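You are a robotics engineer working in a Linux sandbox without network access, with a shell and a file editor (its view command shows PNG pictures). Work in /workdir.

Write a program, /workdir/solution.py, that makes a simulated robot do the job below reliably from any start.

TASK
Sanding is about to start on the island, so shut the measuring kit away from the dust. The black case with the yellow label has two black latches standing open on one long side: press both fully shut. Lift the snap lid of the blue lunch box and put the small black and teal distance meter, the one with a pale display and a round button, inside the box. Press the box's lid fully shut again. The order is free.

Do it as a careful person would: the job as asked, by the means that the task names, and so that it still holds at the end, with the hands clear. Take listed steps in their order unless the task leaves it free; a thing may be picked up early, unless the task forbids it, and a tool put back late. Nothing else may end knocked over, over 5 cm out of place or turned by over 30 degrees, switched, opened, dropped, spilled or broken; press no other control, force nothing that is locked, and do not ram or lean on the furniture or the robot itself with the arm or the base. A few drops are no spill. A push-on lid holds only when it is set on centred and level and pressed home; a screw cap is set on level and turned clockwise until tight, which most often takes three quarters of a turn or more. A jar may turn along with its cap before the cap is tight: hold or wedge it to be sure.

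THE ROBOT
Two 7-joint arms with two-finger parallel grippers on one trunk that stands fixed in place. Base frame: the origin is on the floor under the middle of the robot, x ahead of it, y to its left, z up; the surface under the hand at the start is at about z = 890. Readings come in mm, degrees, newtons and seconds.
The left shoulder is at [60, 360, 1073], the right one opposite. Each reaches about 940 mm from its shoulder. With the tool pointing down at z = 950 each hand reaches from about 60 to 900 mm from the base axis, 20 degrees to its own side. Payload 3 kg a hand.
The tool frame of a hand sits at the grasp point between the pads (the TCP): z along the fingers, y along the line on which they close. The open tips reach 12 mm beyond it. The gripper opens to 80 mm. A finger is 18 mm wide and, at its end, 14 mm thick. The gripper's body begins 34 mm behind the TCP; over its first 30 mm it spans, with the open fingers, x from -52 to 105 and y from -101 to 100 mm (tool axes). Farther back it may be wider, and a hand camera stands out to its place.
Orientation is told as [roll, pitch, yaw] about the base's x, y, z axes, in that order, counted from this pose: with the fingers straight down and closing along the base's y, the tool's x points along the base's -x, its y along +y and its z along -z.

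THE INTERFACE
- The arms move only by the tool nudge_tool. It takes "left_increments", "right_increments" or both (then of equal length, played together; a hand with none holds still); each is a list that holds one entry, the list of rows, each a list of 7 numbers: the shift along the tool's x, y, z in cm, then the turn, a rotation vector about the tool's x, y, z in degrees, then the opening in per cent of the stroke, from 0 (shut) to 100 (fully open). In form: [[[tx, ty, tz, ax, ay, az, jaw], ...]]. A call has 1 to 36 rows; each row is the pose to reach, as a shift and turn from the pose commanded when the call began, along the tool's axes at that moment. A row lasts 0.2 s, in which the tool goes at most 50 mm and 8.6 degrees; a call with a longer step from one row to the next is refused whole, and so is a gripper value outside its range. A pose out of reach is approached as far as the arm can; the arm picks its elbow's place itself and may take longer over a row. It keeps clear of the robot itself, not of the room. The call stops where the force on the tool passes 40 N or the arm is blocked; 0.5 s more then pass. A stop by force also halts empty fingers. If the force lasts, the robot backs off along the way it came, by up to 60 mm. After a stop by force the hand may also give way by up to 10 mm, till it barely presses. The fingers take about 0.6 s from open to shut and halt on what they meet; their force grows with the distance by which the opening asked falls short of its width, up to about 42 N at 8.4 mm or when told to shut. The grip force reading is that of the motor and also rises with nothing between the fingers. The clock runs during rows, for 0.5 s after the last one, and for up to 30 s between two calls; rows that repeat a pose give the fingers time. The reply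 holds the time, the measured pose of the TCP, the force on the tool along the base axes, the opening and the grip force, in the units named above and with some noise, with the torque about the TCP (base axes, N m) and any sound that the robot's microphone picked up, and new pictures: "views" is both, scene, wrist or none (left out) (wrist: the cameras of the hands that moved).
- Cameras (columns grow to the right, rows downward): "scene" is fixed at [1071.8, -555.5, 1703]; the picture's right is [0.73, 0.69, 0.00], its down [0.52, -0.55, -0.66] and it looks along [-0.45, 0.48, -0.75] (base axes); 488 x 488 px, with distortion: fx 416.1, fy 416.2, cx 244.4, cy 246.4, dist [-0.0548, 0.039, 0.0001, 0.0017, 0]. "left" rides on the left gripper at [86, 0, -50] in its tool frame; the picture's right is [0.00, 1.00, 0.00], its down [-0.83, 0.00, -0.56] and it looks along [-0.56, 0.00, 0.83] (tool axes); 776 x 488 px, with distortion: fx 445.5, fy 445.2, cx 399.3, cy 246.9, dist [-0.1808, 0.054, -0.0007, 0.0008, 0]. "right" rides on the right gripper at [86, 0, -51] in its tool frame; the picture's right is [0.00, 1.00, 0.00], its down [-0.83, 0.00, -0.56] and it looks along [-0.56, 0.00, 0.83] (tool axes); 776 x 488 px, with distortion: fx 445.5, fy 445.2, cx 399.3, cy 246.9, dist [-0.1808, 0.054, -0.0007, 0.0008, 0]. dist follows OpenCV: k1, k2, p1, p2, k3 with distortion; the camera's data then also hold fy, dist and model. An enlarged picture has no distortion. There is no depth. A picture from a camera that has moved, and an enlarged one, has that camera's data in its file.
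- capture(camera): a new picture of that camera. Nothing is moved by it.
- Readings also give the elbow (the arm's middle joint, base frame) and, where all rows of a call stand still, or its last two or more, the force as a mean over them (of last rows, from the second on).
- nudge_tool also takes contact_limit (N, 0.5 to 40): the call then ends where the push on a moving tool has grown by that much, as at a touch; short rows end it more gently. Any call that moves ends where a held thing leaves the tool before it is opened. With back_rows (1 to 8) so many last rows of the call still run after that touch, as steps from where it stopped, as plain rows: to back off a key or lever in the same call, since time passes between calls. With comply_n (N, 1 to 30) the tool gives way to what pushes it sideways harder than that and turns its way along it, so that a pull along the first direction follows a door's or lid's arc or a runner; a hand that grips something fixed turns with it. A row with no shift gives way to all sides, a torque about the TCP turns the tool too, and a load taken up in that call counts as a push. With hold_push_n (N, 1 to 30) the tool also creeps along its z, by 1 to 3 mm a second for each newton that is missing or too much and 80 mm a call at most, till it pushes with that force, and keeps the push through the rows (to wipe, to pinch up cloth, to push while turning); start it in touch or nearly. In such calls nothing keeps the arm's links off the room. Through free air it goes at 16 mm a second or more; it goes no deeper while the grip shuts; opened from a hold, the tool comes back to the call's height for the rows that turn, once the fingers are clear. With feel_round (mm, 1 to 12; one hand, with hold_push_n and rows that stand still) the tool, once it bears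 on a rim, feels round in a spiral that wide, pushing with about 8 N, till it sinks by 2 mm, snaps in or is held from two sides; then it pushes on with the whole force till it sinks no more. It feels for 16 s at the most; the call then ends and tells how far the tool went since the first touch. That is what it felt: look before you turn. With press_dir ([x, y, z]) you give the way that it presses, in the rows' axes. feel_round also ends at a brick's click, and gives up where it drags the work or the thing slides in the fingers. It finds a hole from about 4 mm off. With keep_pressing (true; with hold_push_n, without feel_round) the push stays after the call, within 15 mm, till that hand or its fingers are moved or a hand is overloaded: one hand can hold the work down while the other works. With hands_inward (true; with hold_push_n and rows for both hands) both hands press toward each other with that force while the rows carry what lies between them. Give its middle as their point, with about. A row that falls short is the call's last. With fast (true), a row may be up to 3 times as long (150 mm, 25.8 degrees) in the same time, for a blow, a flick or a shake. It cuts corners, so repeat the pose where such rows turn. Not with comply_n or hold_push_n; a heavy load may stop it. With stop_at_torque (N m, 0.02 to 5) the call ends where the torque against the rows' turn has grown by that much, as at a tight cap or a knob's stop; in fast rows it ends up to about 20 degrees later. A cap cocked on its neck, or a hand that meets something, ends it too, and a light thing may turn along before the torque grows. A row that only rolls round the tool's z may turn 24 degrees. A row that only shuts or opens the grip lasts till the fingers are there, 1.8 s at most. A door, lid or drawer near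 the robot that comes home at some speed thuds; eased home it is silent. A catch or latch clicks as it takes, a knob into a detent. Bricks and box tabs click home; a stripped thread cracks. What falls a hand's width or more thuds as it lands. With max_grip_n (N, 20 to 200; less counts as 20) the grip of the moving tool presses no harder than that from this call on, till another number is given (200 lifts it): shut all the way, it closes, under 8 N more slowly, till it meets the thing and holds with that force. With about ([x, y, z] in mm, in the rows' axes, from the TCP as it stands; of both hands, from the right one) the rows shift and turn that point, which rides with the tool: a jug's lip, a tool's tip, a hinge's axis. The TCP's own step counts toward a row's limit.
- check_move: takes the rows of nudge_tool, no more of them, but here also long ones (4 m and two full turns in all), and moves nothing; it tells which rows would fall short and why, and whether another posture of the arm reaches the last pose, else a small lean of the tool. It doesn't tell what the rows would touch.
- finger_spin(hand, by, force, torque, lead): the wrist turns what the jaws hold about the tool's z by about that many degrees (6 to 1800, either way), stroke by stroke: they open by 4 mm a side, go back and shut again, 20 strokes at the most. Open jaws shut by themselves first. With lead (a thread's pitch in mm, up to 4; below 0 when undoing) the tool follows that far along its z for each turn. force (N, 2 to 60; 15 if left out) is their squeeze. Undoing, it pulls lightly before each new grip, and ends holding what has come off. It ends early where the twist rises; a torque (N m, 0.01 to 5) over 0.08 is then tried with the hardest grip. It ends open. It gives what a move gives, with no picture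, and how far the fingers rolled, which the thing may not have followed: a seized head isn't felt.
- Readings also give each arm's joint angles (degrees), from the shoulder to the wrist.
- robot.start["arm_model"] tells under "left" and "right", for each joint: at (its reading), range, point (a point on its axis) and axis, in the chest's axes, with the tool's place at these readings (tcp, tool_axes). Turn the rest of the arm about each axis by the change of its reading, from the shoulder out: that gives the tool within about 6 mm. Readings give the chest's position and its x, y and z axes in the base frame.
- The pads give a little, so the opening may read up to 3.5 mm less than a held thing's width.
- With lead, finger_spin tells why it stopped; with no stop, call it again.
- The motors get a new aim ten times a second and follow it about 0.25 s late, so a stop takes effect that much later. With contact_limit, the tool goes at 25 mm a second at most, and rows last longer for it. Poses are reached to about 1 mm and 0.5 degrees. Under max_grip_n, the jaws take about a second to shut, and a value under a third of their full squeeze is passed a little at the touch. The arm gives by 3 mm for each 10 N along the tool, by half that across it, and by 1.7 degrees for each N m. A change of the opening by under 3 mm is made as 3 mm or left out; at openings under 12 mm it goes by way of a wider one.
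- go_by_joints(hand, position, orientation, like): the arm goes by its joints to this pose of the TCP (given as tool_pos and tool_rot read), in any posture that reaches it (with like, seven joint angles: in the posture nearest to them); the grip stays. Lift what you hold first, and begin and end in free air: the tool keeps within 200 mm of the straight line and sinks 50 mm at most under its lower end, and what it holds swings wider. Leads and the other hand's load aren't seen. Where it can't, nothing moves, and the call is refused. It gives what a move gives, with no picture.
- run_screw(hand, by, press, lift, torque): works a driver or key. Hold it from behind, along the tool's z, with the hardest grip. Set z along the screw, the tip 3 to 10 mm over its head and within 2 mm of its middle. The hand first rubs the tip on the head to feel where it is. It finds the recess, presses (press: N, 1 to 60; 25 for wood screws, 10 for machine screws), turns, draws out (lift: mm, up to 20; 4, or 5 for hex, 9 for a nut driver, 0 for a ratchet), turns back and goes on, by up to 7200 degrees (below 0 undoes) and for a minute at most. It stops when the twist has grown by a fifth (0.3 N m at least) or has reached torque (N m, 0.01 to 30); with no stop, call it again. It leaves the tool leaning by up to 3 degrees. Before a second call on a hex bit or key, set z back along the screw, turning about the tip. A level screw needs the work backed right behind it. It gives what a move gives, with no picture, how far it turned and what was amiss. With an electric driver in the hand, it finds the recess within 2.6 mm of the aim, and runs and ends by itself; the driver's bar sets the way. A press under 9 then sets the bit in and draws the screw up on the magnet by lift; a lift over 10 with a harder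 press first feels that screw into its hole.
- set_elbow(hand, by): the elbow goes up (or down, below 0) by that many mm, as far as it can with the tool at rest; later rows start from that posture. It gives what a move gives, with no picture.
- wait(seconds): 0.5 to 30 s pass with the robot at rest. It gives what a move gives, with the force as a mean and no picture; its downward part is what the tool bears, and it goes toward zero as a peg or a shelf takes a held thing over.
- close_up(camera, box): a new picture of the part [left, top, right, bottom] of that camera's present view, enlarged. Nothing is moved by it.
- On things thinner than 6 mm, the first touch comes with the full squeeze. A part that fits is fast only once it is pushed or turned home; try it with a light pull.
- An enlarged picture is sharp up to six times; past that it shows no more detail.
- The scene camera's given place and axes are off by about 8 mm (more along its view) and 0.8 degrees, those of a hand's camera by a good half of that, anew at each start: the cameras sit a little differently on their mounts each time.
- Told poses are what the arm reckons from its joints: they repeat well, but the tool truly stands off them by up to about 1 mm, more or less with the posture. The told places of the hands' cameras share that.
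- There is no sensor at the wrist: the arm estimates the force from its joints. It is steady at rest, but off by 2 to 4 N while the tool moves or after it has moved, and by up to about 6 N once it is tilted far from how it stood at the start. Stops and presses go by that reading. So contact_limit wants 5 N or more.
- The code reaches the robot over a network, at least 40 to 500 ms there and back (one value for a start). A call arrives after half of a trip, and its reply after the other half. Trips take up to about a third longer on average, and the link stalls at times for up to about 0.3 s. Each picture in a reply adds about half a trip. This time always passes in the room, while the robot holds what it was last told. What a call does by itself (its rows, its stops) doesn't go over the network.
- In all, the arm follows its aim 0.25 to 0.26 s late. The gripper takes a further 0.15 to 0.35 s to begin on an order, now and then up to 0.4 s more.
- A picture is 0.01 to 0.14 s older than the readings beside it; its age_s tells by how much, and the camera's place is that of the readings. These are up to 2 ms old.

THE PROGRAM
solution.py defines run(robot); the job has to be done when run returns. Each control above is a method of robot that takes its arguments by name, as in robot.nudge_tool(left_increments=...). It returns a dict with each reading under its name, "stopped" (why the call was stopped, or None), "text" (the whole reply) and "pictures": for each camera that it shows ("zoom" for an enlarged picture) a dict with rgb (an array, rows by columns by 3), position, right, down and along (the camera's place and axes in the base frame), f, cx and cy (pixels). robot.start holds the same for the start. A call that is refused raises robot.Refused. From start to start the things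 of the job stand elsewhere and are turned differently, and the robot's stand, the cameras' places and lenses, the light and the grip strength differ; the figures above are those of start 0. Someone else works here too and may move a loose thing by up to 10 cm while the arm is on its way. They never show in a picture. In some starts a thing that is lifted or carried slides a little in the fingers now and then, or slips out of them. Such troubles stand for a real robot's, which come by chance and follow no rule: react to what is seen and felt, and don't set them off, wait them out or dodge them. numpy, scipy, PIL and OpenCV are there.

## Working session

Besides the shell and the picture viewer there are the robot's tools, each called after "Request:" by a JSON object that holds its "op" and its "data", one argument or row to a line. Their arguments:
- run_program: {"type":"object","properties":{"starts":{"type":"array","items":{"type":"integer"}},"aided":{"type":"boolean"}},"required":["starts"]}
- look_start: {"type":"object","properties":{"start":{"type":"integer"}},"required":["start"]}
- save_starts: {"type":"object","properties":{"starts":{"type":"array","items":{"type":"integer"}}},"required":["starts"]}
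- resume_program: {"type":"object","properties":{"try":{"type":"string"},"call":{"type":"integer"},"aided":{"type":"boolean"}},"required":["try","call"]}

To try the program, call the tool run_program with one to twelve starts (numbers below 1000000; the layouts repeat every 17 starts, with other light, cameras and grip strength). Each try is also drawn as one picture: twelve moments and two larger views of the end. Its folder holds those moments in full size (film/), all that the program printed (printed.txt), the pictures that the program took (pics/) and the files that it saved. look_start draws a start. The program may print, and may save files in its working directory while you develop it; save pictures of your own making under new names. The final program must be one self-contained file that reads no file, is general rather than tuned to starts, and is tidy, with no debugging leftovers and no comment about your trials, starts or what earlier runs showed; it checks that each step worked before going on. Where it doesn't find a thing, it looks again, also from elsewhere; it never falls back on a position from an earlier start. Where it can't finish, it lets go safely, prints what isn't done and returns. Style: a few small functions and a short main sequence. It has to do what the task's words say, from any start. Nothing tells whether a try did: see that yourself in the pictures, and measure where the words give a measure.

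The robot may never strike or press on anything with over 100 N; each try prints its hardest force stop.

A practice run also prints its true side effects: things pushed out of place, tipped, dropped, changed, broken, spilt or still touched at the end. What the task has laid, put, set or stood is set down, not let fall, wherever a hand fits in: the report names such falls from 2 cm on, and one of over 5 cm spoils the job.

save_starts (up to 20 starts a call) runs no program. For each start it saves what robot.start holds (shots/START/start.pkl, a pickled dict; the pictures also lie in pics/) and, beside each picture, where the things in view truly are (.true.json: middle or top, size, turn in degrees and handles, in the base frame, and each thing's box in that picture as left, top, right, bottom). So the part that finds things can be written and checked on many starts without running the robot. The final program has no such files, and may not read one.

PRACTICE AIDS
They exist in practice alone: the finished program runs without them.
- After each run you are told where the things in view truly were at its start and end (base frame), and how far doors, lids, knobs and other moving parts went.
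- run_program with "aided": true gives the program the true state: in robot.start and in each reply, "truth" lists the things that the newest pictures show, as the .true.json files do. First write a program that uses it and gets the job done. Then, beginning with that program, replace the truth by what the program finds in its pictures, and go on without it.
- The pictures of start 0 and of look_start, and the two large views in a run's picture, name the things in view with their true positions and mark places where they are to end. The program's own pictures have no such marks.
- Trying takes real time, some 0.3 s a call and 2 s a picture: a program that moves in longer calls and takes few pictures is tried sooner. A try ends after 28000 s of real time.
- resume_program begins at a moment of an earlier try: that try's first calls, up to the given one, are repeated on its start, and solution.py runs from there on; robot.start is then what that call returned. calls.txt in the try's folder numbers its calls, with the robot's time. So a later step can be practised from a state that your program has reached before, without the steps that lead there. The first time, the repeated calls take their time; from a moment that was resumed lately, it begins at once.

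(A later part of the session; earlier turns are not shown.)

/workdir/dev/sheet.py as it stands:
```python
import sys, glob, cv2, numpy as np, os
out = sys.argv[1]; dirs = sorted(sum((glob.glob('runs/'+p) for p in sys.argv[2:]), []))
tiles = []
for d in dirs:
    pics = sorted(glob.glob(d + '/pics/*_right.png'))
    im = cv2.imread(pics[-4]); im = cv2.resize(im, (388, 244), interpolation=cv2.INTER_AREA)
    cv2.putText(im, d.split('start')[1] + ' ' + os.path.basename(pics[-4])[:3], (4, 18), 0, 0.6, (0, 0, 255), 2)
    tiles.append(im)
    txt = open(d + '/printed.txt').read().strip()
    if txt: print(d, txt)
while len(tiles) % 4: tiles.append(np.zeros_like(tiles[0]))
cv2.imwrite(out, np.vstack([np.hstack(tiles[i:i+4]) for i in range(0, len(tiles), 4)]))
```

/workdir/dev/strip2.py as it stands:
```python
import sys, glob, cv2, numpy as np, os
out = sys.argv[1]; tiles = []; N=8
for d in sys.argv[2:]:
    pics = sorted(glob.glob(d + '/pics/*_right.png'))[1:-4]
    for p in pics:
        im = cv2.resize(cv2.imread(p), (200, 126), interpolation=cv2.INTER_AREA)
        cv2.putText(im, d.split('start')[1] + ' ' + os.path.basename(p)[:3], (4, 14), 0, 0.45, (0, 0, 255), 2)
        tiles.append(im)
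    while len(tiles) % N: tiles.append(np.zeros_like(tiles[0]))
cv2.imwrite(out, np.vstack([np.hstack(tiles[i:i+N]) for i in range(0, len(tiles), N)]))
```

View /tmp/sheet1.png

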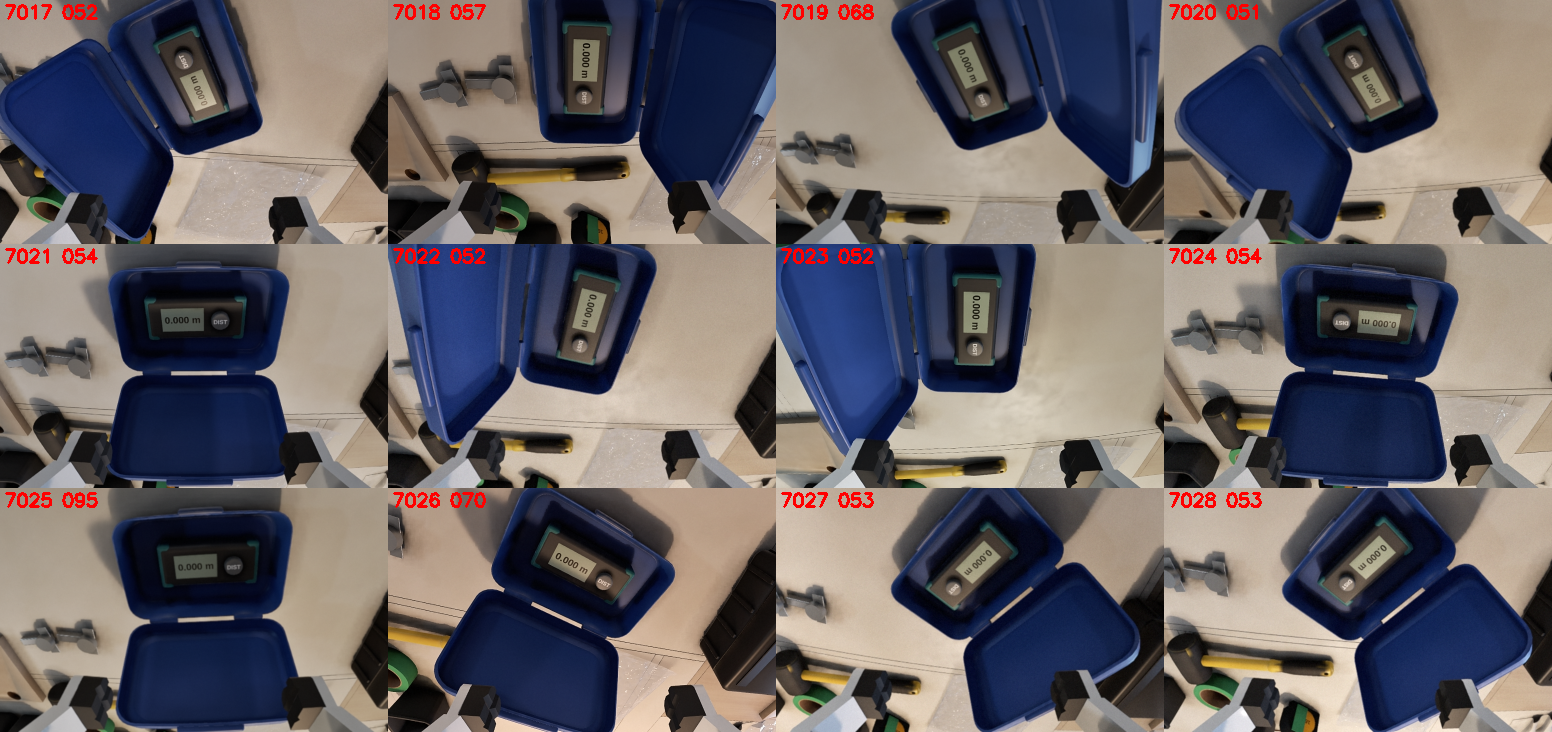

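View /tmp/s1.png

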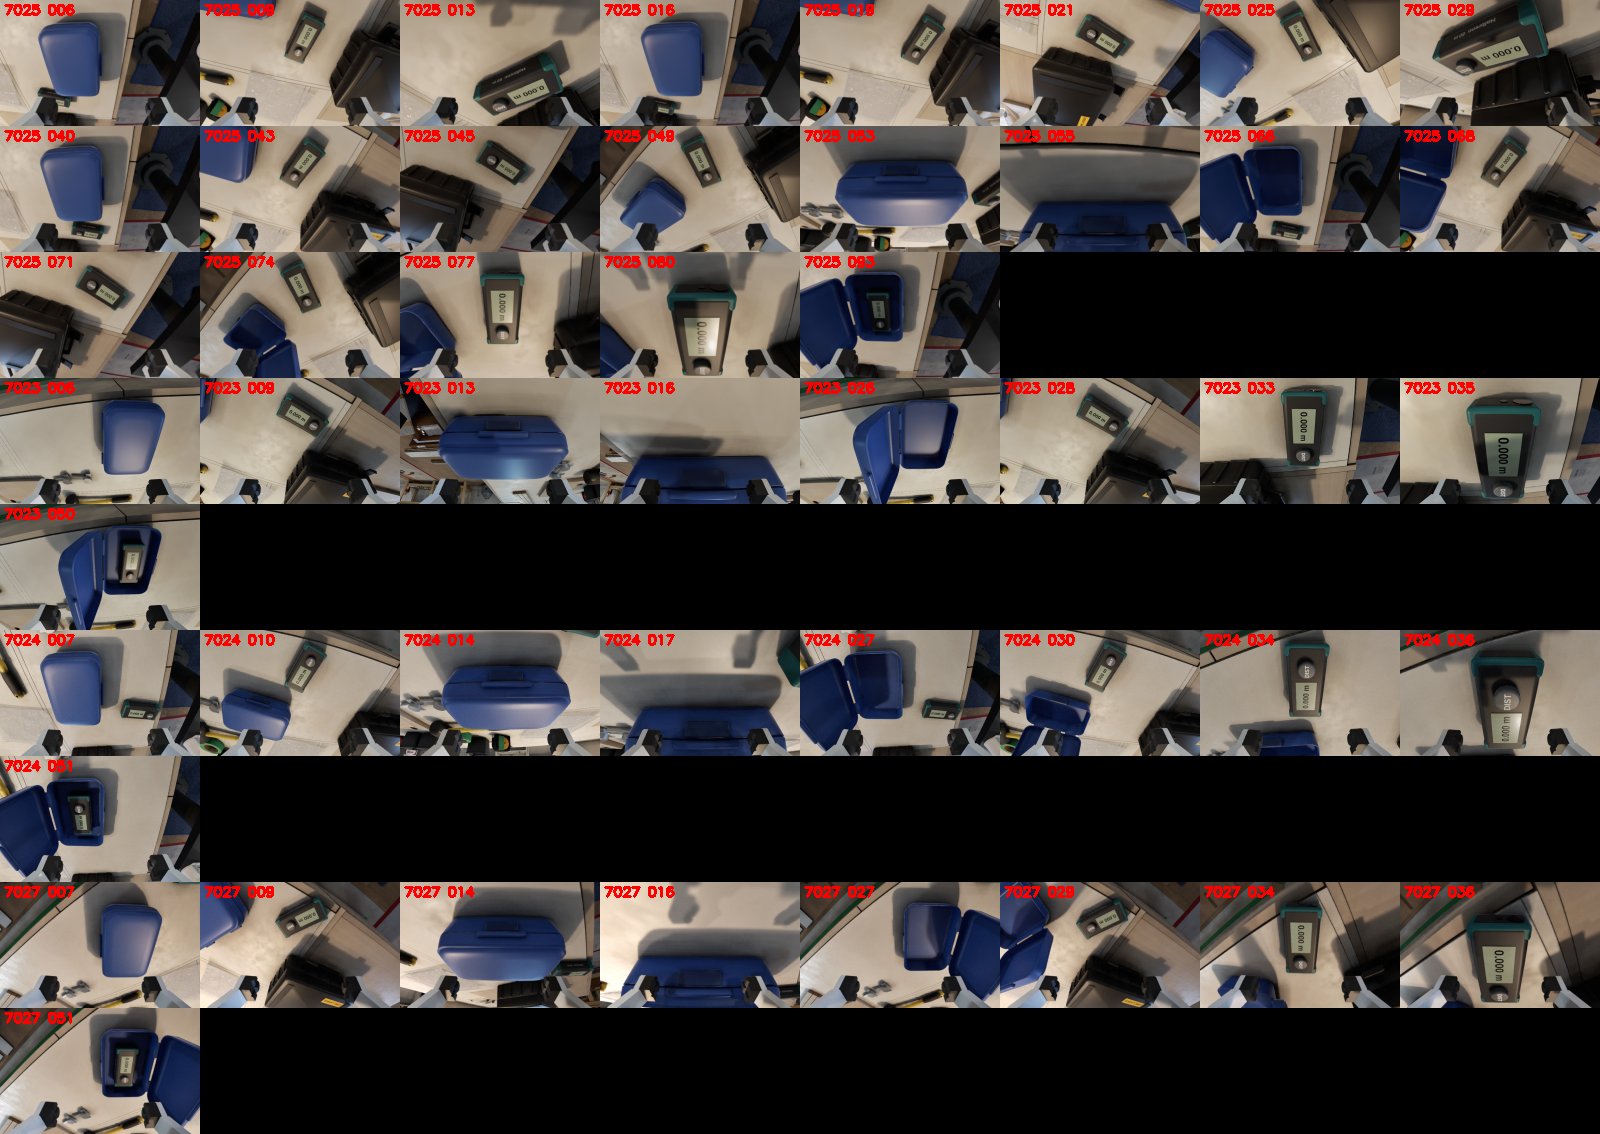

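Request:
{"op": "run_program", "data": {
  "starts": [7029,7030,7031,7032,7033,8101,8213,8327,8431,8549,8653,8761]
}}

```text
start 7029: the program ran to its end; ended at 204 s after 79 calls; force stops 0; side effects: none; picture: runs/042_start7029/film.png
truly, at the start (base frame, mm): laser case left latch middle [673.0, 221.0, 942.0], turned to 70.0 degrees (shut 0.0, open 70.0); laser case right latch middle [673.0, 59.0, 942.0], turned to 70.0 degrees (shut 0.0, open 70.0); lunch box lid middle [708.0, -380.0, 957.0], turned to -0.0 degrees (shut 0.0, open 105.0); distance meter middle [661.0, -76.0, 906.0], turned -87.0 degrees; lunch box middle [709.0, -377.0, 911.0], turned -15.0 degrees; distance meter measure button middle [663.0, -106.0, 926.0], slid to -0.0 (shut 0.0, open 4.0)
truly, at the end (base frame, mm): laser case left latch middle [693.0, 221.0, 956.0], turned to 0.0 degrees (shut 0.0, open 70.0); laser case right latch middle [693.0, 59.0, 956.0], turned to 0.1 degrees (shut 0.0, open 70.0); lunch box lid middle [708.0, -382.0, 957.0], turned to -0.0 degrees (shut 0.0, open 105.0); lunch box middle [708.0, -379.0, 911.0], turned -15.0 degrees
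truly, parts that move: laser case left latch turns from 0 (shut) to 70 (open) degrees: 70 at the start, 0 to 70 on the way, 0 at the end; laser case right latch turns from 0 (shut) to 70 (open) degrees: 70 at the start, 0.1 to 70 on the way, 0.1 at the end; lunch box lid turns from 0 (shut) to 105 (open) degrees: -0 at the start, -0 to 105 on the way, -0 at the end; distance meter measure button slides from 0 (shut) to 4 (open) mm: -0 at the start, -0 to -0 on the way, -0 at the end; laser case lid turns from 0 (shut) to 105 (open) degrees: -0 at the start, -0 to -0 on the way, -0 at the end; third gable blank hole mark slides from 0 (shut) to 9 (open) mm: 0 at the start, 0 to 0 on the way, 0 at the end; yellow tape measure hook slides from 0 (shut) to 75 (open) mm: -0 at the start, -0 to -0 on the way, -0 at the end; second gable blank hole mark slides from 0 (shut) to 9 (open) mm: 0 at the start, 0 to 0 on the way, 0 at the end

start 7030: the program ran to its end; ended at 230 s after 88 calls; force stops 0; side effects: none; picture: runs/042_start7030/film.png
truly, at the start (base frame, mm): laser case left latch middle [673.0, 221.0, 942.0], turned to 70.0 degrees (shut 0.0, open 70.0); laser case right latch middle [673.0, 59.0, 942.0], turned to 70.0 degrees (shut 0.0, open 70.0); lunch box lid middle [785.0, -267.0, 957.0], turned to -0.0 degrees (shut 0.0, open 105.0); distance meter middle [547.0, 106.0, 906.0], turned -13.0 degrees; lunch box middle [788.0, -267.0, 911.0], turned -80.0 degrees; distance meter measure button middle [576.0, 99.0, 926.0], slid to -0.0 (shut 0.0, open 4.0); laser case lid middle [800.0, 140.0, 986.0], turned to -0.0 degrees (shut 0.0, open 105.0)
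truly, at the end (base frame, mm): laser case left latch middle [693.0, 221.0, 956.0], turned to 0.0 degrees (shut 0.0, open 70.0); laser case right latch middle [693.0, 59.0, 956.0], turned to 0.1 degrees (shut 0.0, open 70.0); lunch box lid middle [754.0, -217.0, 957.0], turned to -0.0 degrees (shut 0.0, open 105.0); distance meter middle [751.0, -217.0, 910.0], turned 101.0 degrees; lunch box middle [756.0, -217.0, 911.0], turned -80.0 degrees
truly, parts that move: laser case left latch turns from 0 (shut) to 70 (open) degrees: 70 at the start, 0 to 70 on the way, 0 at the end; laser case right latch turns from 0 (shut) to 70 (open) degrees: 70 at the start, 0.1 to 70 on the way, 0.1 at the end; lunch box lid turns from 0 (shut) to 105 (open) degrees: -0 at the start, -0 to 105 on the way, -0 at the end; distance meter measure button slides from 0 (shut) to 4 (open) mm: -0 at the start, -0 to -0 on the way, -0 at the end; laser case lid turns from 0 (shut) to 105 (open) degrees: -0 at the start, -0 to -0 on the way, -0 at the end; third gable blank hole mark slides from 0 (shut) to 9 (open) mm: 0 at the start, 0 to 0 on the way, 0 at the end; second gable blank hole mark slides from 0 (shut) to 9 (open) mm: 0 at the start, 0 to 0 on the way, 0 at the end; first gable blank hole mark slides from 0 (shut) to 9 (open) mm: 0 at the start, 0 to 0 on the way, 0 at the end

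start 7031: the program ran to its end; ended at 218 s after 89 calls; force stops 0; side effects: none; picture: runs/042_start7031/film.png
truly, at the start (base frame, mm): laser case left latch middle [723.0, 171.0, 942.0], turned to 70.0 degrees (shut 0.0, open 70.0); laser case right latch middle [723.0, 9.0, 942.0], turned to 70.0 degrees (shut 0.0, open 70.0); lunch box lid middle [790.0, -341.0, 957.0], turned to -0.0 degrees (shut 0.0, open 105.0); distance meter middle [638.0, -96.0, 906.0], turned -160.0 degrees; lunch box middle [792.0, -340.0, 911.0], turned -65.0 degrees; distance meter measure button middle [610.0, -106.0, 926.0], slid to -0.0 (shut 0.0, open 4.0)
truly, at the end (base frame, mm): laser case left latch middle [743.0, 171.0, 956.0], turned to 0.0 degrees (shut 0.0, open 70.0); laser case right latch middle [743.0, 9.0, 956.0], turned to 0.1 degrees (shut 0.0, open 70.0); lunch box lid middle [812.0, -290.0, 957.0], turned to -0.0 degrees (shut 0.0, open 105.0); distance meter middle [807.0, -292.0, 910.0], turned -65.0 degrees; lunch box middle [814.0, -289.0, 911.0], turned -65.0 degrees
truly, parts that move: laser case left latch turns from 0 (shut) to 70 (open) degrees: 70 at the start, 0 to 70 on the way, 0 at the end; laser case right latch turns from 0 (shut) to 70 (open) degrees: 70 at the start, 0.1 to 70 on the way, 0.1 at the end; lunch box lid turns from 0 (shut) to 105 (open) degrees: -0 at the start, -0 to 105 on the way, -0 at the end; distance meter measure button slides from 0 (shut) to 4 (open) mm: -0 at the start, -0 to -0 on the way, -0 at the end; laser case lid turns from 0 (shut) to 105 (open) degrees: -0 at the start, -0 to -0 on the way, -0 at the end; third gable blank hole mark slides from 0 (shut) to 9 (open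) mm: 0 at the start, 0 to 0 on the way, 0 at the end; yellow tape measure hook slides from 0 (shut) to 75 (open) mm: -0 at the start, -0 to -0 on the way, -0 at the end; first island cupboard left door turns from 0 (shut) to 88 (open) degrees: 0 at the start, 0 to 0 on the way, 0 at the end

start 7032: the program ran to its end; ended at 227 s after 93 calls; force stops 0; side effects: none; picture: runs/042_start7032/film.png
truly, at the start (base frame, mm): laser case left latch middle [673.0, 221.0, 942.0], turned to 70.0 degrees (shut 0.0, open 70.0); laser case right latch middle [673.0, 59.0, 942.0], turned to 70.0 degrees (shut 0.0, open 70.0); lunch box lid middle [769.0, -118.0, 957.0], turned to -0.0 degrees (shut 0.0, open 105.0); distance meter middle [730.0, -282.0, 906.0], turned -167.0 degrees; lunch box middle [772.0, -118.0, 911.0], turned -93.0 degrees; distance meter measure button middle [701.0, -289.0, 926.0], slid to -0.0 (shut 0.0, open 4.0); laser case lid middle [800.0, 140.0, 986.0], turned to -0.0 degrees (shut 0.0, open 105.0); laser case middle [786.0, 140.0, 922.0], turned -90.0 degrees
truly, at the end (base frame, mm): laser case left latch middle [693.0, 221.0, 956.0], turned to 0.0 degrees (shut 0.0, open 70.0); laser case right latch middle [693.0, 59.0, 956.0], turned to 0.1 degrees (shut 0.0, open 70.0); lunch box lid middle [769.0, -118.0, 957.0], turned to -0.0 degrees (shut 0.0, open 105.0); lunch box middle [772.0, -118.0, 911.0], turned -92.0 degrees
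truly, parts that move: laser case left latch turns from 0 (shut) to 70 (open) degrees: 70 at the start, 0 to 70 on the way, 0 at the end; laser case right latch turns from 0 (shut) to 70 (open) degrees: 70 at the start, 0.1 to 70 on the way, 0.1 at the end; lunch box lid turns from 0 (shut) to 105 (open) degrees: -0 at the start, -0 to 105 on the way, -0 at the end; distance meter measure button slides from 0 (shut) to 4 (open) mm: -0 at the start, -0 to -0 on the way, -0 at the end; laser case lid turns from 0 (shut) to 105 (open) degrees: -0 at the start, -0 to -0 on the way, -0 at the end; third gable blank hole mark slides from 0 (shut) to 9 (open) mm: 0 at the start, 0 to 0 on the way, 0 at the end; yellow tape measure hook slides from 0 (shut) to 75 (open) mm: -0 at the start, -0 to -0 on the way, -0 at the end; second gable blank hole mark slides from 0 (shut) to 9 (open) mm: 0 at the start, 0 to 0 on the way, 0 at the end

start 7033: the program ran to its end; ended at 187 s after 79 calls; force stops 0; side effects: none; picture: runs/042_start7033/film.png
truly, at the start (base frame, mm): laser case left latch middle [673.0, 221.0, 942.0], turned to 70.0 degrees (shut 0.0, open 70.0); laser case right latch middle [673.0, 59.0, 942.0], turned to 70.0 degrees (shut 0.0, open 70.0); lunch box lid middle [754.0, -284.0, 957.0], turned to -0.0 degrees (shut 0.0, open 105.0); distance meter middle [560.0, -74.0, 906.0], turned -96.0 degrees; lunch box middle [756.0, -286.0, 911.0], turned -142.0 degrees; distance meter measure button middle [557.0, -104.0, 926.0], slid to -0.0 (shut 0.0, open 4.0); laser case lid middle [800.0, 140.0, 986.0], turned to -0.0 degrees (shut 0.0, open 105.0)
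truly, at the end (base frame, mm): laser case left latch middle [693.0, 221.0, 956.0], turned to 0.0 degrees (shut 0.0, open 70.0); laser case right latch middle [693.0, 59.0, 956.0], turned to 0.1 degrees (shut 0.0, open 70.0); lunch box lid middle [754.0, -282.0, 957.0], turned to -0.0 degrees (shut 0.0, open 105.0); lunch box middle [755.0, -284.0, 911.0], turned -143.0 degrees
truly, parts that move: laser case left latch turns from 0 (shut) to 70 (open) degrees: 70 at the start, 0 to 70 on the way, 0 at the end; laser case right latch turns from 0 (shut) to 70 (open) degrees: 70 at the start, 0.1 to 70 on the way, 0.1 at the end; lunch box lid turns from 0 (shut) to 105 (open) degrees: -0 at the start, -0 to 105 on the way, -0 at the end; distance meter measure button slides from 0 (shut) to 4 (open) mm: -0 at the start, -0 to -0 on the way, -0 at the end; laser case lid turns from 0 (shut) to 105 (open) degrees: -0 at the start, -0 to -0 on the way, -0 at the end; third gable blank hole mark slides from 0 (shut) to 9 (open) mm: 0 at the start, 0 to 0 on the way, 0 at the end; yellow tape measure hook slides from 0 (shut) to 75 (open) mm: -0 at the start, -0 to -0 on the way, -0 at the end; first island cupboard left door turns from 0 (shut) to 88 (open) degrees: 0 at the start, 0 to 0 on the way, 0 at the end

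start 8101: the program ran to its end; ended at 222 s after 78 calls; force stops 0; side effects: none; picture: runs/042_start8101/film.png
truly, at the start (base frame, mm): laser case left latch middle [673.0, 221.0, 942.0], turned to 70.0 degrees (shut 0.0, open 70.0); laser case right latch middle [673.0, 59.0, 942.0], turned to 70.0 degrees (shut 0.0, open 70.0); lunch box lid middle [785.0, -268.0, 957.0], turned to -0.0 degrees (shut 0.0, open 105.0); distance meter middle [547.0, 106.0, 906.0], turned -13.0 degrees; lunch box middle [788.0, -267.0, 911.0], turned -80.0 degrees; distance meter measure button middle [576.0, 99.0, 926.0], slid to -0.0 (shut 0.0, open 4.0)
truly, at the end (base frame, mm): laser case left latch middle [693.0, 221.0, 956.0], turned to 0.1 degrees (shut 0.0, open 70.0); laser case right latch middle [693.0, 59.0, 956.0], turned to 0.1 degrees (shut 0.0, open 70.0); lunch box lid middle [783.0, -267.0, 957.0], turned to -0.0 degrees (shut 0.0, open 105.0); distance meter middle [781.0, -269.0, 910.0], turned 99.0 degrees; lunch box middle [785.0, -267.0, 911.0], turned -81.0 degrees
truly, parts that move: laser case left latch turns from 0 (shut) to 70 (open) degrees: 70 at the start, 0.1 to 70 on the way, 0.1 at the end; laser case right latch turns from 0 (shut) to 70 (open) degrees: 70 at the start, 0.1 to 70 on the way, 0.1 at the end; lunch box lid turns from 0 (shut) to 105 (open) degrees: -0 at the start, -0 to 105 on the way, -0 at the end; distance meter measure button slides from 0 (shut) to 4 (open) mm: -0 at the start, -0 to -0 on the way, -0 at the end; laser case lid turns from 0 (shut) to 105 (open) degrees: -0 at the start, -0 to -0 on the way, -0 at the end; third gable blank hole mark slides from 0 (shut) to 9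 (open) mm: 0 at the start, 0 to 0 on the way, 0 at the end; second gable blank hole mark slides from 0 (shut) to 9 (open) mm: 0 at the start, 0 to 0 on the way, 0 at the end; first gable blank hole mark slides from 0 (shut) to 9 (open) mm: 0 at the start, 0 to 0 on the way, 0 at the end

start 8213: the program ran to its end; ended at 199 s after 78 calls; force stops 0; side effects: none; picture: runs/042_start8213/film.png
truly, at the start (base frame, mm): laser case left latch middle [673.0, 171.0, 942.0], turned to 70.0 degrees (shut 0.0, open 70.0); laser case right latch middle [673.0, 9.0, 942.0], turned to 70.0 degrees (shut 0.0, open 70.0); lunch box lid middle [624.0, -409.0, 957.0], turned to -0.0 degrees (shut 0.0, open 105.0); distance meter middle [604.0, -104.0, 906.0], turned 82.0 degrees; lunch box middle [624.0, -412.0, 911.0], turned 174.0 degrees; distance meter measure button middle [608.0, -74.0, 926.0], slid to -0.0 (shut 0.0, open 4.0); laser case lid middle [800.0, 90.0, 986.0], turned to -0.0 degrees (shut 0.0, open 105.0); laser case middle [786.0, 90.0, 922.0], turned -90.0 degrees
truly, at the end (base frame, mm): laser case left latch middle [693.0, 171.0, 956.0], turned to 0.0 degrees (shut 0.0, open 70.0); laser case right latch middle [693.0, 9.0, 956.0], turned to 0.1 degrees (shut 0.0, open 70.0); lunch box lid middle [624.0, -407.0, 957.0], turned to -0.0 degrees (shut 0.0, open 105.0); lunch box middle [624.0, -410.0, 911.0], turned 173.0 degrees
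truly, parts that move: laser case left latch turns from 0 (shut) to 70 (open) degrees: 70 at the start, 0 to 70 on the way, 0 at the end; laser case right latch turns from 0 (shut) to 70 (open) degrees: 70 at the start, 0.1 to 70 on the way, 0.1 at the end; lunch box lid turns from 0 (shut) to 105 (open) degrees: -0 at the start, -0 to 105 on the way, -0 at the end; distance meter measure button slides from 0 (shut) to 4 (open) mm: -0 at the start, -0 to -0 on the way, -0 at the end; laser case lid turns from 0 (shut) to 105 (open) degrees: -0 at the start, -0 to -0 on the way, -0 at the end; third gable blank hole mark slides from 0 (shut) to 9 (open) mm: 0 at the start, 0 to 0 on the way, 0 at the end; first island cupboard left door turns from 0 (shut) to 88 (open) degrees: 0 at the start, 0 to 0 on the way, 0 at the end; second gable blank hole mark slides from 0 (shut) to 9 (open) mm: 0 at the start, 0 to 0 on the way, 0 at the end

start 8327: the program ran to its end; ended at 199 s after 81 calls; force stops 0; side effects: none; picture: runs/042_start8327/film.png
truly, at the start (base frame, mm): laser case left latch middle [673.0, 221.0, 942.0], turned to 70.0 degrees (shut 0.0, open 70.0); laser case right latch middle [673.0, 59.0, 942.0], turned to 70.0 degrees (shut 0.0, open 70.0); lunch box lid middle [788.0, -394.0, 957.0], turned to -0.0 degrees (shut 0.0, open 105.0); distance meter middle [758.0, -112.0, 906.0], turned 52.0 degrees; lunch box middle [788.0, -391.0, 911.0], turned -5.0 degrees; laser case lid middle [800.0, 140.0, 986.0], turned to -0.0 degrees (shut 0.0, open 105.0)
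truly, at the end (base frame, mm): laser case left latch middle [693.0, 221.0, 956.0], turned to 0.0 degrees (shut 0.0, open 70.0); laser case right latch middle [693.0, 59.0, 956.0], turned to 0.1 degrees (shut 0.0, open 70.0); lunch box lid middle [786.0, -395.0, 957.0], turned to -0.0 degrees (shut 0.0, open 105.0); lunch box middle [786.0, -393.0, 911.0], turned -6.0 degrees
truly, parts that move: laser case left latch turns from 0 (shut) to 70 (open) degrees: 70 at the start, 0 to 70 on the way, 0 at the end; laser case right latch turns from 0 (shut) to 70 (open) degrees: 70 at the start, 0.1 to 70 on the way, 0.1 at the end; lunch box lid turns from 0 (shut) to 105 (open) degrees: -0 at the start, -0 to 105 on the way, -0 at the end; laser case lid turns from 0 (shut) to 105 (open) degrees: -0 at the start, -0 to -0 on the way, -0 at the end; distance meter measure button slides from 0 (shut) to 4 (open) mm: -0 at the start, -0 to -0 on the way, -0 at the end; third gable blank hole mark slides from 0 (shut) to 9 (open) mm: 0 at the start, 0 to 0 on the way, 0 at the end; yellow tape measure hook slides from 0 (shut) to 75 (open) mm: -0 at the start, -0 to -0 on the way, -0 at the end; second gable blank hole mark slides from 0 (shut) to 9 (open) mm: 0 at the start, 0 to 0 on the way, 0 at the end

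start 8431: the program ran to its end; ended at 214 s after 82 calls; force stops 0; side effects: none; picture: runs/042_start8431/film.png
truly, at the start (base frame, mm): laser case left latch middle [673.0, 171.0, 942.0], turned to 70.0 degrees (shut 0.0, open 70.0); laser case right latch middle [673.0, 9.0, 942.0], turned to 70.0 degrees (shut 0.0, open 70.0); lunch box lid middle [664.0, -397.0, 957.0], turned to -0.0 degrees (shut 0.0, open 105.0); distance meter middle [664.0, -194.0, 906.0], turned -56.0 degrees; lunch box middle [665.0, -399.0, 911.0], turned -156.0 degrees; distance meter measure button middle [681.0, -219.0, 926.0], slid to -0.0 (shut 0.0, open 4.0); laser case lid middle [800.0, 90.0, 986.0], turned to -0.0 degrees (shut 0.0, open 105.0)
truly, at the end (base frame, mm): laser case left latch middle [693.0, 171.0, 956.0], turned to 0.0 degrees (shut 0.0, open 70.0); laser case right latch middle [692.0, 9.0, 956.0], turned to 0.1 degrees (shut 0.0, open 70.0); lunch box lid middle [664.0, -396.0, 957.0], turned to -0.0 degrees (shut 0.0, open 105.0); lunch box middle [665.0, -398.0, 911.0], turned -157.0 degrees
truly, parts that move: laser case left latch turns from 0 (shut) to 70 (open) degrees: 70 at the start, 0 to 70 on the way, 0 at the end; laser case right latch turns from 0 (shut) to 70 (open) degrees: 70 at the start, 0.1 to 70 on the way, 0.1 at the end; lunch box lid turns from 0 (shut) to 105 (open) degrees: -0 at the start, -0 to 105 on the way, -0 at the end; distance meter measure button slides from 0 (shut) to 4 (open) mm: -0 at the start, -0 to -0 on the way, -0 at the end; laser case lid turns from 0 (shut) to 105 (open) degrees: -0 at the start, -0 to -0 on the way, -0 at the end; third gable blank hole mark slides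 from 0 (shut) to 9 (open) mm: 0 at the start, 0 to 0 on the way, 0 at the end; first island cupboard left door turns from 0 (shut) to 88 (open) degrees: 0 at the start, 0 to 0 on the way, 0 at the end; second gable blank hole mark slides from 0 (shut) to 9 (open) mm: 0 at the start, 0 to 0 on the way, 0 at the end

start 8549: the program ran to its end; ended at 216 s after 91 calls; force stops 0; side effects: none; picture: runs/042_start8549/film.png
truly, at the start (base frame, mm): laser case left latch middle [673.0, 171.0, 942.0], turned to 70.0 degrees (shut 0.0, open 70.0); laser case right latch middle [673.0, 9.0, 942.0], turned to 70.0 degrees (shut 0.0, open 70.0); lunch box lid middle [640.0, -333.0, 957.0], turned to -0.0 degrees (shut 0.0, open 105.0); distance meter middle [707.0, -126.0, 906.0], turned 46.0 degrees; lunch box middle [639.0, -330.0, 911.0], turned 23.0 degrees; distance meter measure button middle [728.0, -104.0, 926.0], slid to -0.0 (shut 0.0, open 4.0)
truly, at the end (base frame, mm): laser case left latch middle [693.0, 171.0, 956.0], turned to 0.0 degrees (shut 0.0, open 70.0); laser case right latch middle [693.0, 9.0, 956.0], turned to 0.1 degrees (shut 0.0, open 70.0); lunch box lid middle [640.0, -335.0, 957.0], turned to -0.0 degrees (shut 0.0, open 105.0); lunch box middle [639.0, -332.0, 911.0], turned 24.0 degrees
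truly, parts that move: laser case left latch turns from 0 (shut) to 70 (open) degrees: 70 at the start, 0 to 70 on the way, 0 at the end; laser case right latch turns from 0 (shut) to 70 (open) degrees: 70 at the start, 0.1 to 70 on the way, 0.1 at the end; lunch box lid turns from 0 (shut) to 105 (open) degrees: -0 at the start, -0 to 105 on the way, -0 at the end; distance meter measure button slides from 0 (shut) to 4 (open) mm: -0 at the start, -0 to -0 on the way, -0 at the end; laser case lid turns from 0 (shut) to 105 (open) degrees: -0 at the start, -0 to -0 on the way, -0 at the end; third gable blank hole mark slides from 0 (shut) to 9 (open) mm: 0 at the start, 0 to 0 on the way, 0 at the end; second gable blank hole mark slides from 0 (shut) to 9 (open) mm: 0 at the start, 0 to 0 on the way, 0 at the end; first gable blank hole mark slides from 0 (shut) to 9 (open) mm: 0 at the start, 0 to 0 on the way, 0 at the end

start 8653: the program ran to its end; ended at 203 s after 78 calls; force stops 0; side effects: none; picture: runs/042_start8653/film.png
truly, at the start (base frame, mm): laser case left latch middle [723.0, 221.0, 942.0], turned to 70.0 degrees (shut 0.0, open 70.0); laser case right latch middle [723.0, 59.0, 942.0], turned to 70.0 degrees (shut 0.0, open 70.0); lunch box lid middle [770.0, -325.0, 957.0], turned to -0.0 degrees (shut 0.0, open 105.0); distance meter middle [685.0, -104.0, 906.0], turned 66.0 degrees; lunch box middle [773.0, -325.0, 911.0], turned -88.0 degrees; distance meter measure button middle [697.0, -77.0, 926.0], slid to -0.0 (shut 0.0, open 4.0)
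truly, at the end (base frame, mm): laser case left latch middle [743.0, 221.0, 956.0], turned to 0.0 degrees (shut 0.0, open 70.0); laser case right latch middle [743.0, 59.0, 956.0], turned to 0.1 degrees (shut 0.0, open 70.0); lunch box lid middle [770.0, -326.0, 957.0], turned to -0.0 degrees (shut 0.0, open 105.0); lunch box middle [773.0, -326.0, 911.0], turned -87.0 degrees
truly, parts that move: laser case left latch turns from 0 (shut) to 70 (open) degrees: 70 at the start, 0 to 70 on the way, 0 at the end; laser case right latch turns from 0 (shut) to 70 (open) degrees: 70 at the start, 0.1 to 70 on the way, 0.1 at the end; lunch box lid turns from 0 (shut) to 105 (open) degrees: -0 at the start, -0 to 105 on the way, -0 at the end; distance meter measure button slides from 0 (shut) to 4 (open) mm: -0 at the start, -0 to -0 on the way, -0 at the end; laser case lid turns from 0 (shut) to 105 (open) degrees: -0 at the start, -0 to -0 on the way, -0 at the end; third gable blank hole mark slides from 0 (shut) to 9 (open) mm: 0 at the start, 0 to 0 on the way, 0 at the end; first island cupboard left door turns from 0 (shut) to 88 (open) degrees: 0 at the start, 0 to 0 on the way, 0 at the end; second gable blank hole mark slides from 0 (shut) to 9 (open) mm: 0 at the start, 0 to 0 on the way, 0 at the end

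start 8761: the program ran to its end; ended at 197 s after 80 calls; force stops 0; side effects: none; picture: runs/042_start8761/film.png
truly, at the start (base frame, mm): laser case left latch middle [723.0, 221.0, 942.0], turned to 70.0 degrees (shut 0.0, open 70.0); laser case right latch middle [723.0, 59.0, 942.0], turned to 70.0 degrees (shut 0.0, open 70.0); lunch box lid middle [735.0, -260.0, 957.0], turned to -0.0 degrees (shut 0.0, open 105.0); distance meter middle [625.0, -26.0, 906.0], turned -32.0 degrees; lunch box middle [737.0, -258.0, 911.0], turned -34.0 degrees; distance meter measure button middle [651.0, -42.0, 926.0], slid to -0.0 (shut 0.0, open 4.0)
truly, at the end (base frame, mm): laser case left latch middle [743.0, 221.0, 956.0], turned to 0.0 degrees (shut 0.0, open 70.0); laser case right latch middle [743.0, 59.0, 956.0], turned to 0.1 degrees (shut 0.0, open 70.0); lunch box lid middle [734.0, -260.0, 957.0], turned to -0.0 degrees (shut 0.0, open 105.0); lunch box middle [735.0, -257.0, 911.0], turned -35.0 degrees
truly, parts that move: laser case left latch turns from 0 (shut) to 70 (open) degrees: 70 at the start, 0 to 70 on the way, 0 at the end; laser case right latch turns from 0 (shut) to 70 (open) degrees: 70 at the start, 0.1 to 70 on the way, 0.1 at the end; lunch box lid turns from 0 (shut) to 105 (open) degrees: -0 at the start, -0 to 105 on the way, -0 at the end; distance meter measure button slides from 0 (shut) to 4 (open) mm: -0 at the start, -0 to -0 on the way, -0 at the end; laser case lid turns from 0 (shut) to 105 (open) degrees: -0 at the start, -0 to -0 on the way, -0 at the end; third gable blank hole mark slides from 0 (shut) to 9 (open) mm: 0 at the start, 0 to 0 on the way, 0 at the end; first island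 cupboard left door turns from 0 (shut) to 88 (open) degrees: 0 at the start, 0 to 0 on the way, 0 at the end; second gable blank hole mark slides from 0 (shut) to 9 (open) mm: 0 at the start, 0 to 0 on the way, 0 at the end
```

```bash
cd /workdir && python dev/sheet.py /tmp/sheet2.png '042_*' && python dev/strip2.py /tmp/s2.png runs/042_start7030 runs/042_start7031 runs/042_start8431 runs/042_start8327; for s in 7030 7031; do echo == $s; head -34 runs/042_start$s/calls.txt | cut -c1-170; done; echo; wc -c runs/04[12]_*/printed.txt | tail -26; ls runs/042_start7030
```

```text
== 7030
1 5.3 s nudge_tool
2 6.2 s nudge_tool
3 9.6 s nudge_tool
4 13.6 s nudge_tool
5 14.4 s nudge_tool
6 19.9 s nudge_tool
7 20.8 s nudge_tool
8 25.3 s nudge_tool
9 27.0 s nudge_tool
10 27.8 s nudge_tool
11 31.4 s nudge_tool
12 36.6 s nudge_tool
13 37.4 s nudge_tool
14 40.8 s nudge_tool
15 41.7 s nudge_tool
16 46.7 s nudge_tool
17 47.6 s nudge_tool
18 51.8 s nudge_tool
19 53.5 s nudge_tool
20 54.4 s nudge_tool
21 58.4 s nudge_tool
22 59.2 s nudge_tool
23 61.4 s nudge_tool
24 62.9 s nudge_tool
25 70.7 s nudge_tool
26 72.5 s nudge_tool
27 73.6 s nudge_tool
28 74.8 s nudge_tool
29 79.0 s nudge_tool
30 79.9 s nudge_tool
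31 85.0 s nudge_tool
32 85.8 s nudge_tool
33 89.9 s nudge_tool
34 92.5 s nudge_tool
== 7031
1 4.6 s nudge_tool
2 5.4 s nudge_tool
3 9.4 s nudge_tool
4 12.3 s nudge_tool
5 13.1 s nudge_tool
6 18.1 s nudge_tool
7 18.9 s nudge_tool
8 22.6 s nudge_tool
9 24.2 s nudge_tool
10 25.0 s nudge_tool
11 28.9 s nudge_tool
12 29.7 s nudge_tool
13 35.2 s nudge_tool
14 36.0 s nudge_tool
15 38.8 s nudge_tool
16 39.5 s nudge_tool
17 44.3 s nudge_tool
18 45.0 s nudge_tool
19 48.6 s nudge_tool
20 50.3 s nudge_tool
21 51.1 s nudge_tool
22 55.0 s nudge_tool
23 55.8 s nudge_tool
24 57.7 s nudge_tool
25 58.6 s nudge_tool
26 66.4 s nudge_tool
27 68.3 s nudge_tool
28 69.2 s nudge_tool
29 70.4 s nudge_tool
30 74.6 s nudge_tool
31 75.3 s nudge_tool
32 80.1 s nudge_tool
33 80.9 s nudge_tool
34 83.3 s nudge_tool

0 runs/041_start7017/printed.txt
0 runs/041_start7018/printed.txt
0 runs/041_start7019/printed.txt
0 runs/041_start7020/printed.txt
0 runs/041_start7021/printed.txt
0 runs/041_start7022/printed.txt
0 runs/041_start7023/printed.txt
0 runs/041_start7024/printed.txt
0 runs/041_start7025/printed.txt
0 runs/041_start7026/printed.txt
0 runs/041_start7027/printed.txt
0 runs/041_start7028/printed.txt
0 runs/042_start7029/printed.txt
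0 runs/042_start7030/printed.txt
0 runs/042_start7031/printed.txt
0 runs/042_start7032/printed.txt
0 runs/042_start7033/printed.txt
0 runs/042_start8101/printed.txt
0 runs/042_start8213/printed.txt
0 runs/042_start8327/printed.txt
0 runs/042_start8431/printed.txt
0 runs/042_start8549/printed.txt
0 runs/042_start8653/printed.txt
0 runs/042_start8761/printed.txt
0 total
calls.txt
film
film.png
pics
printed.txt
solution.py
```

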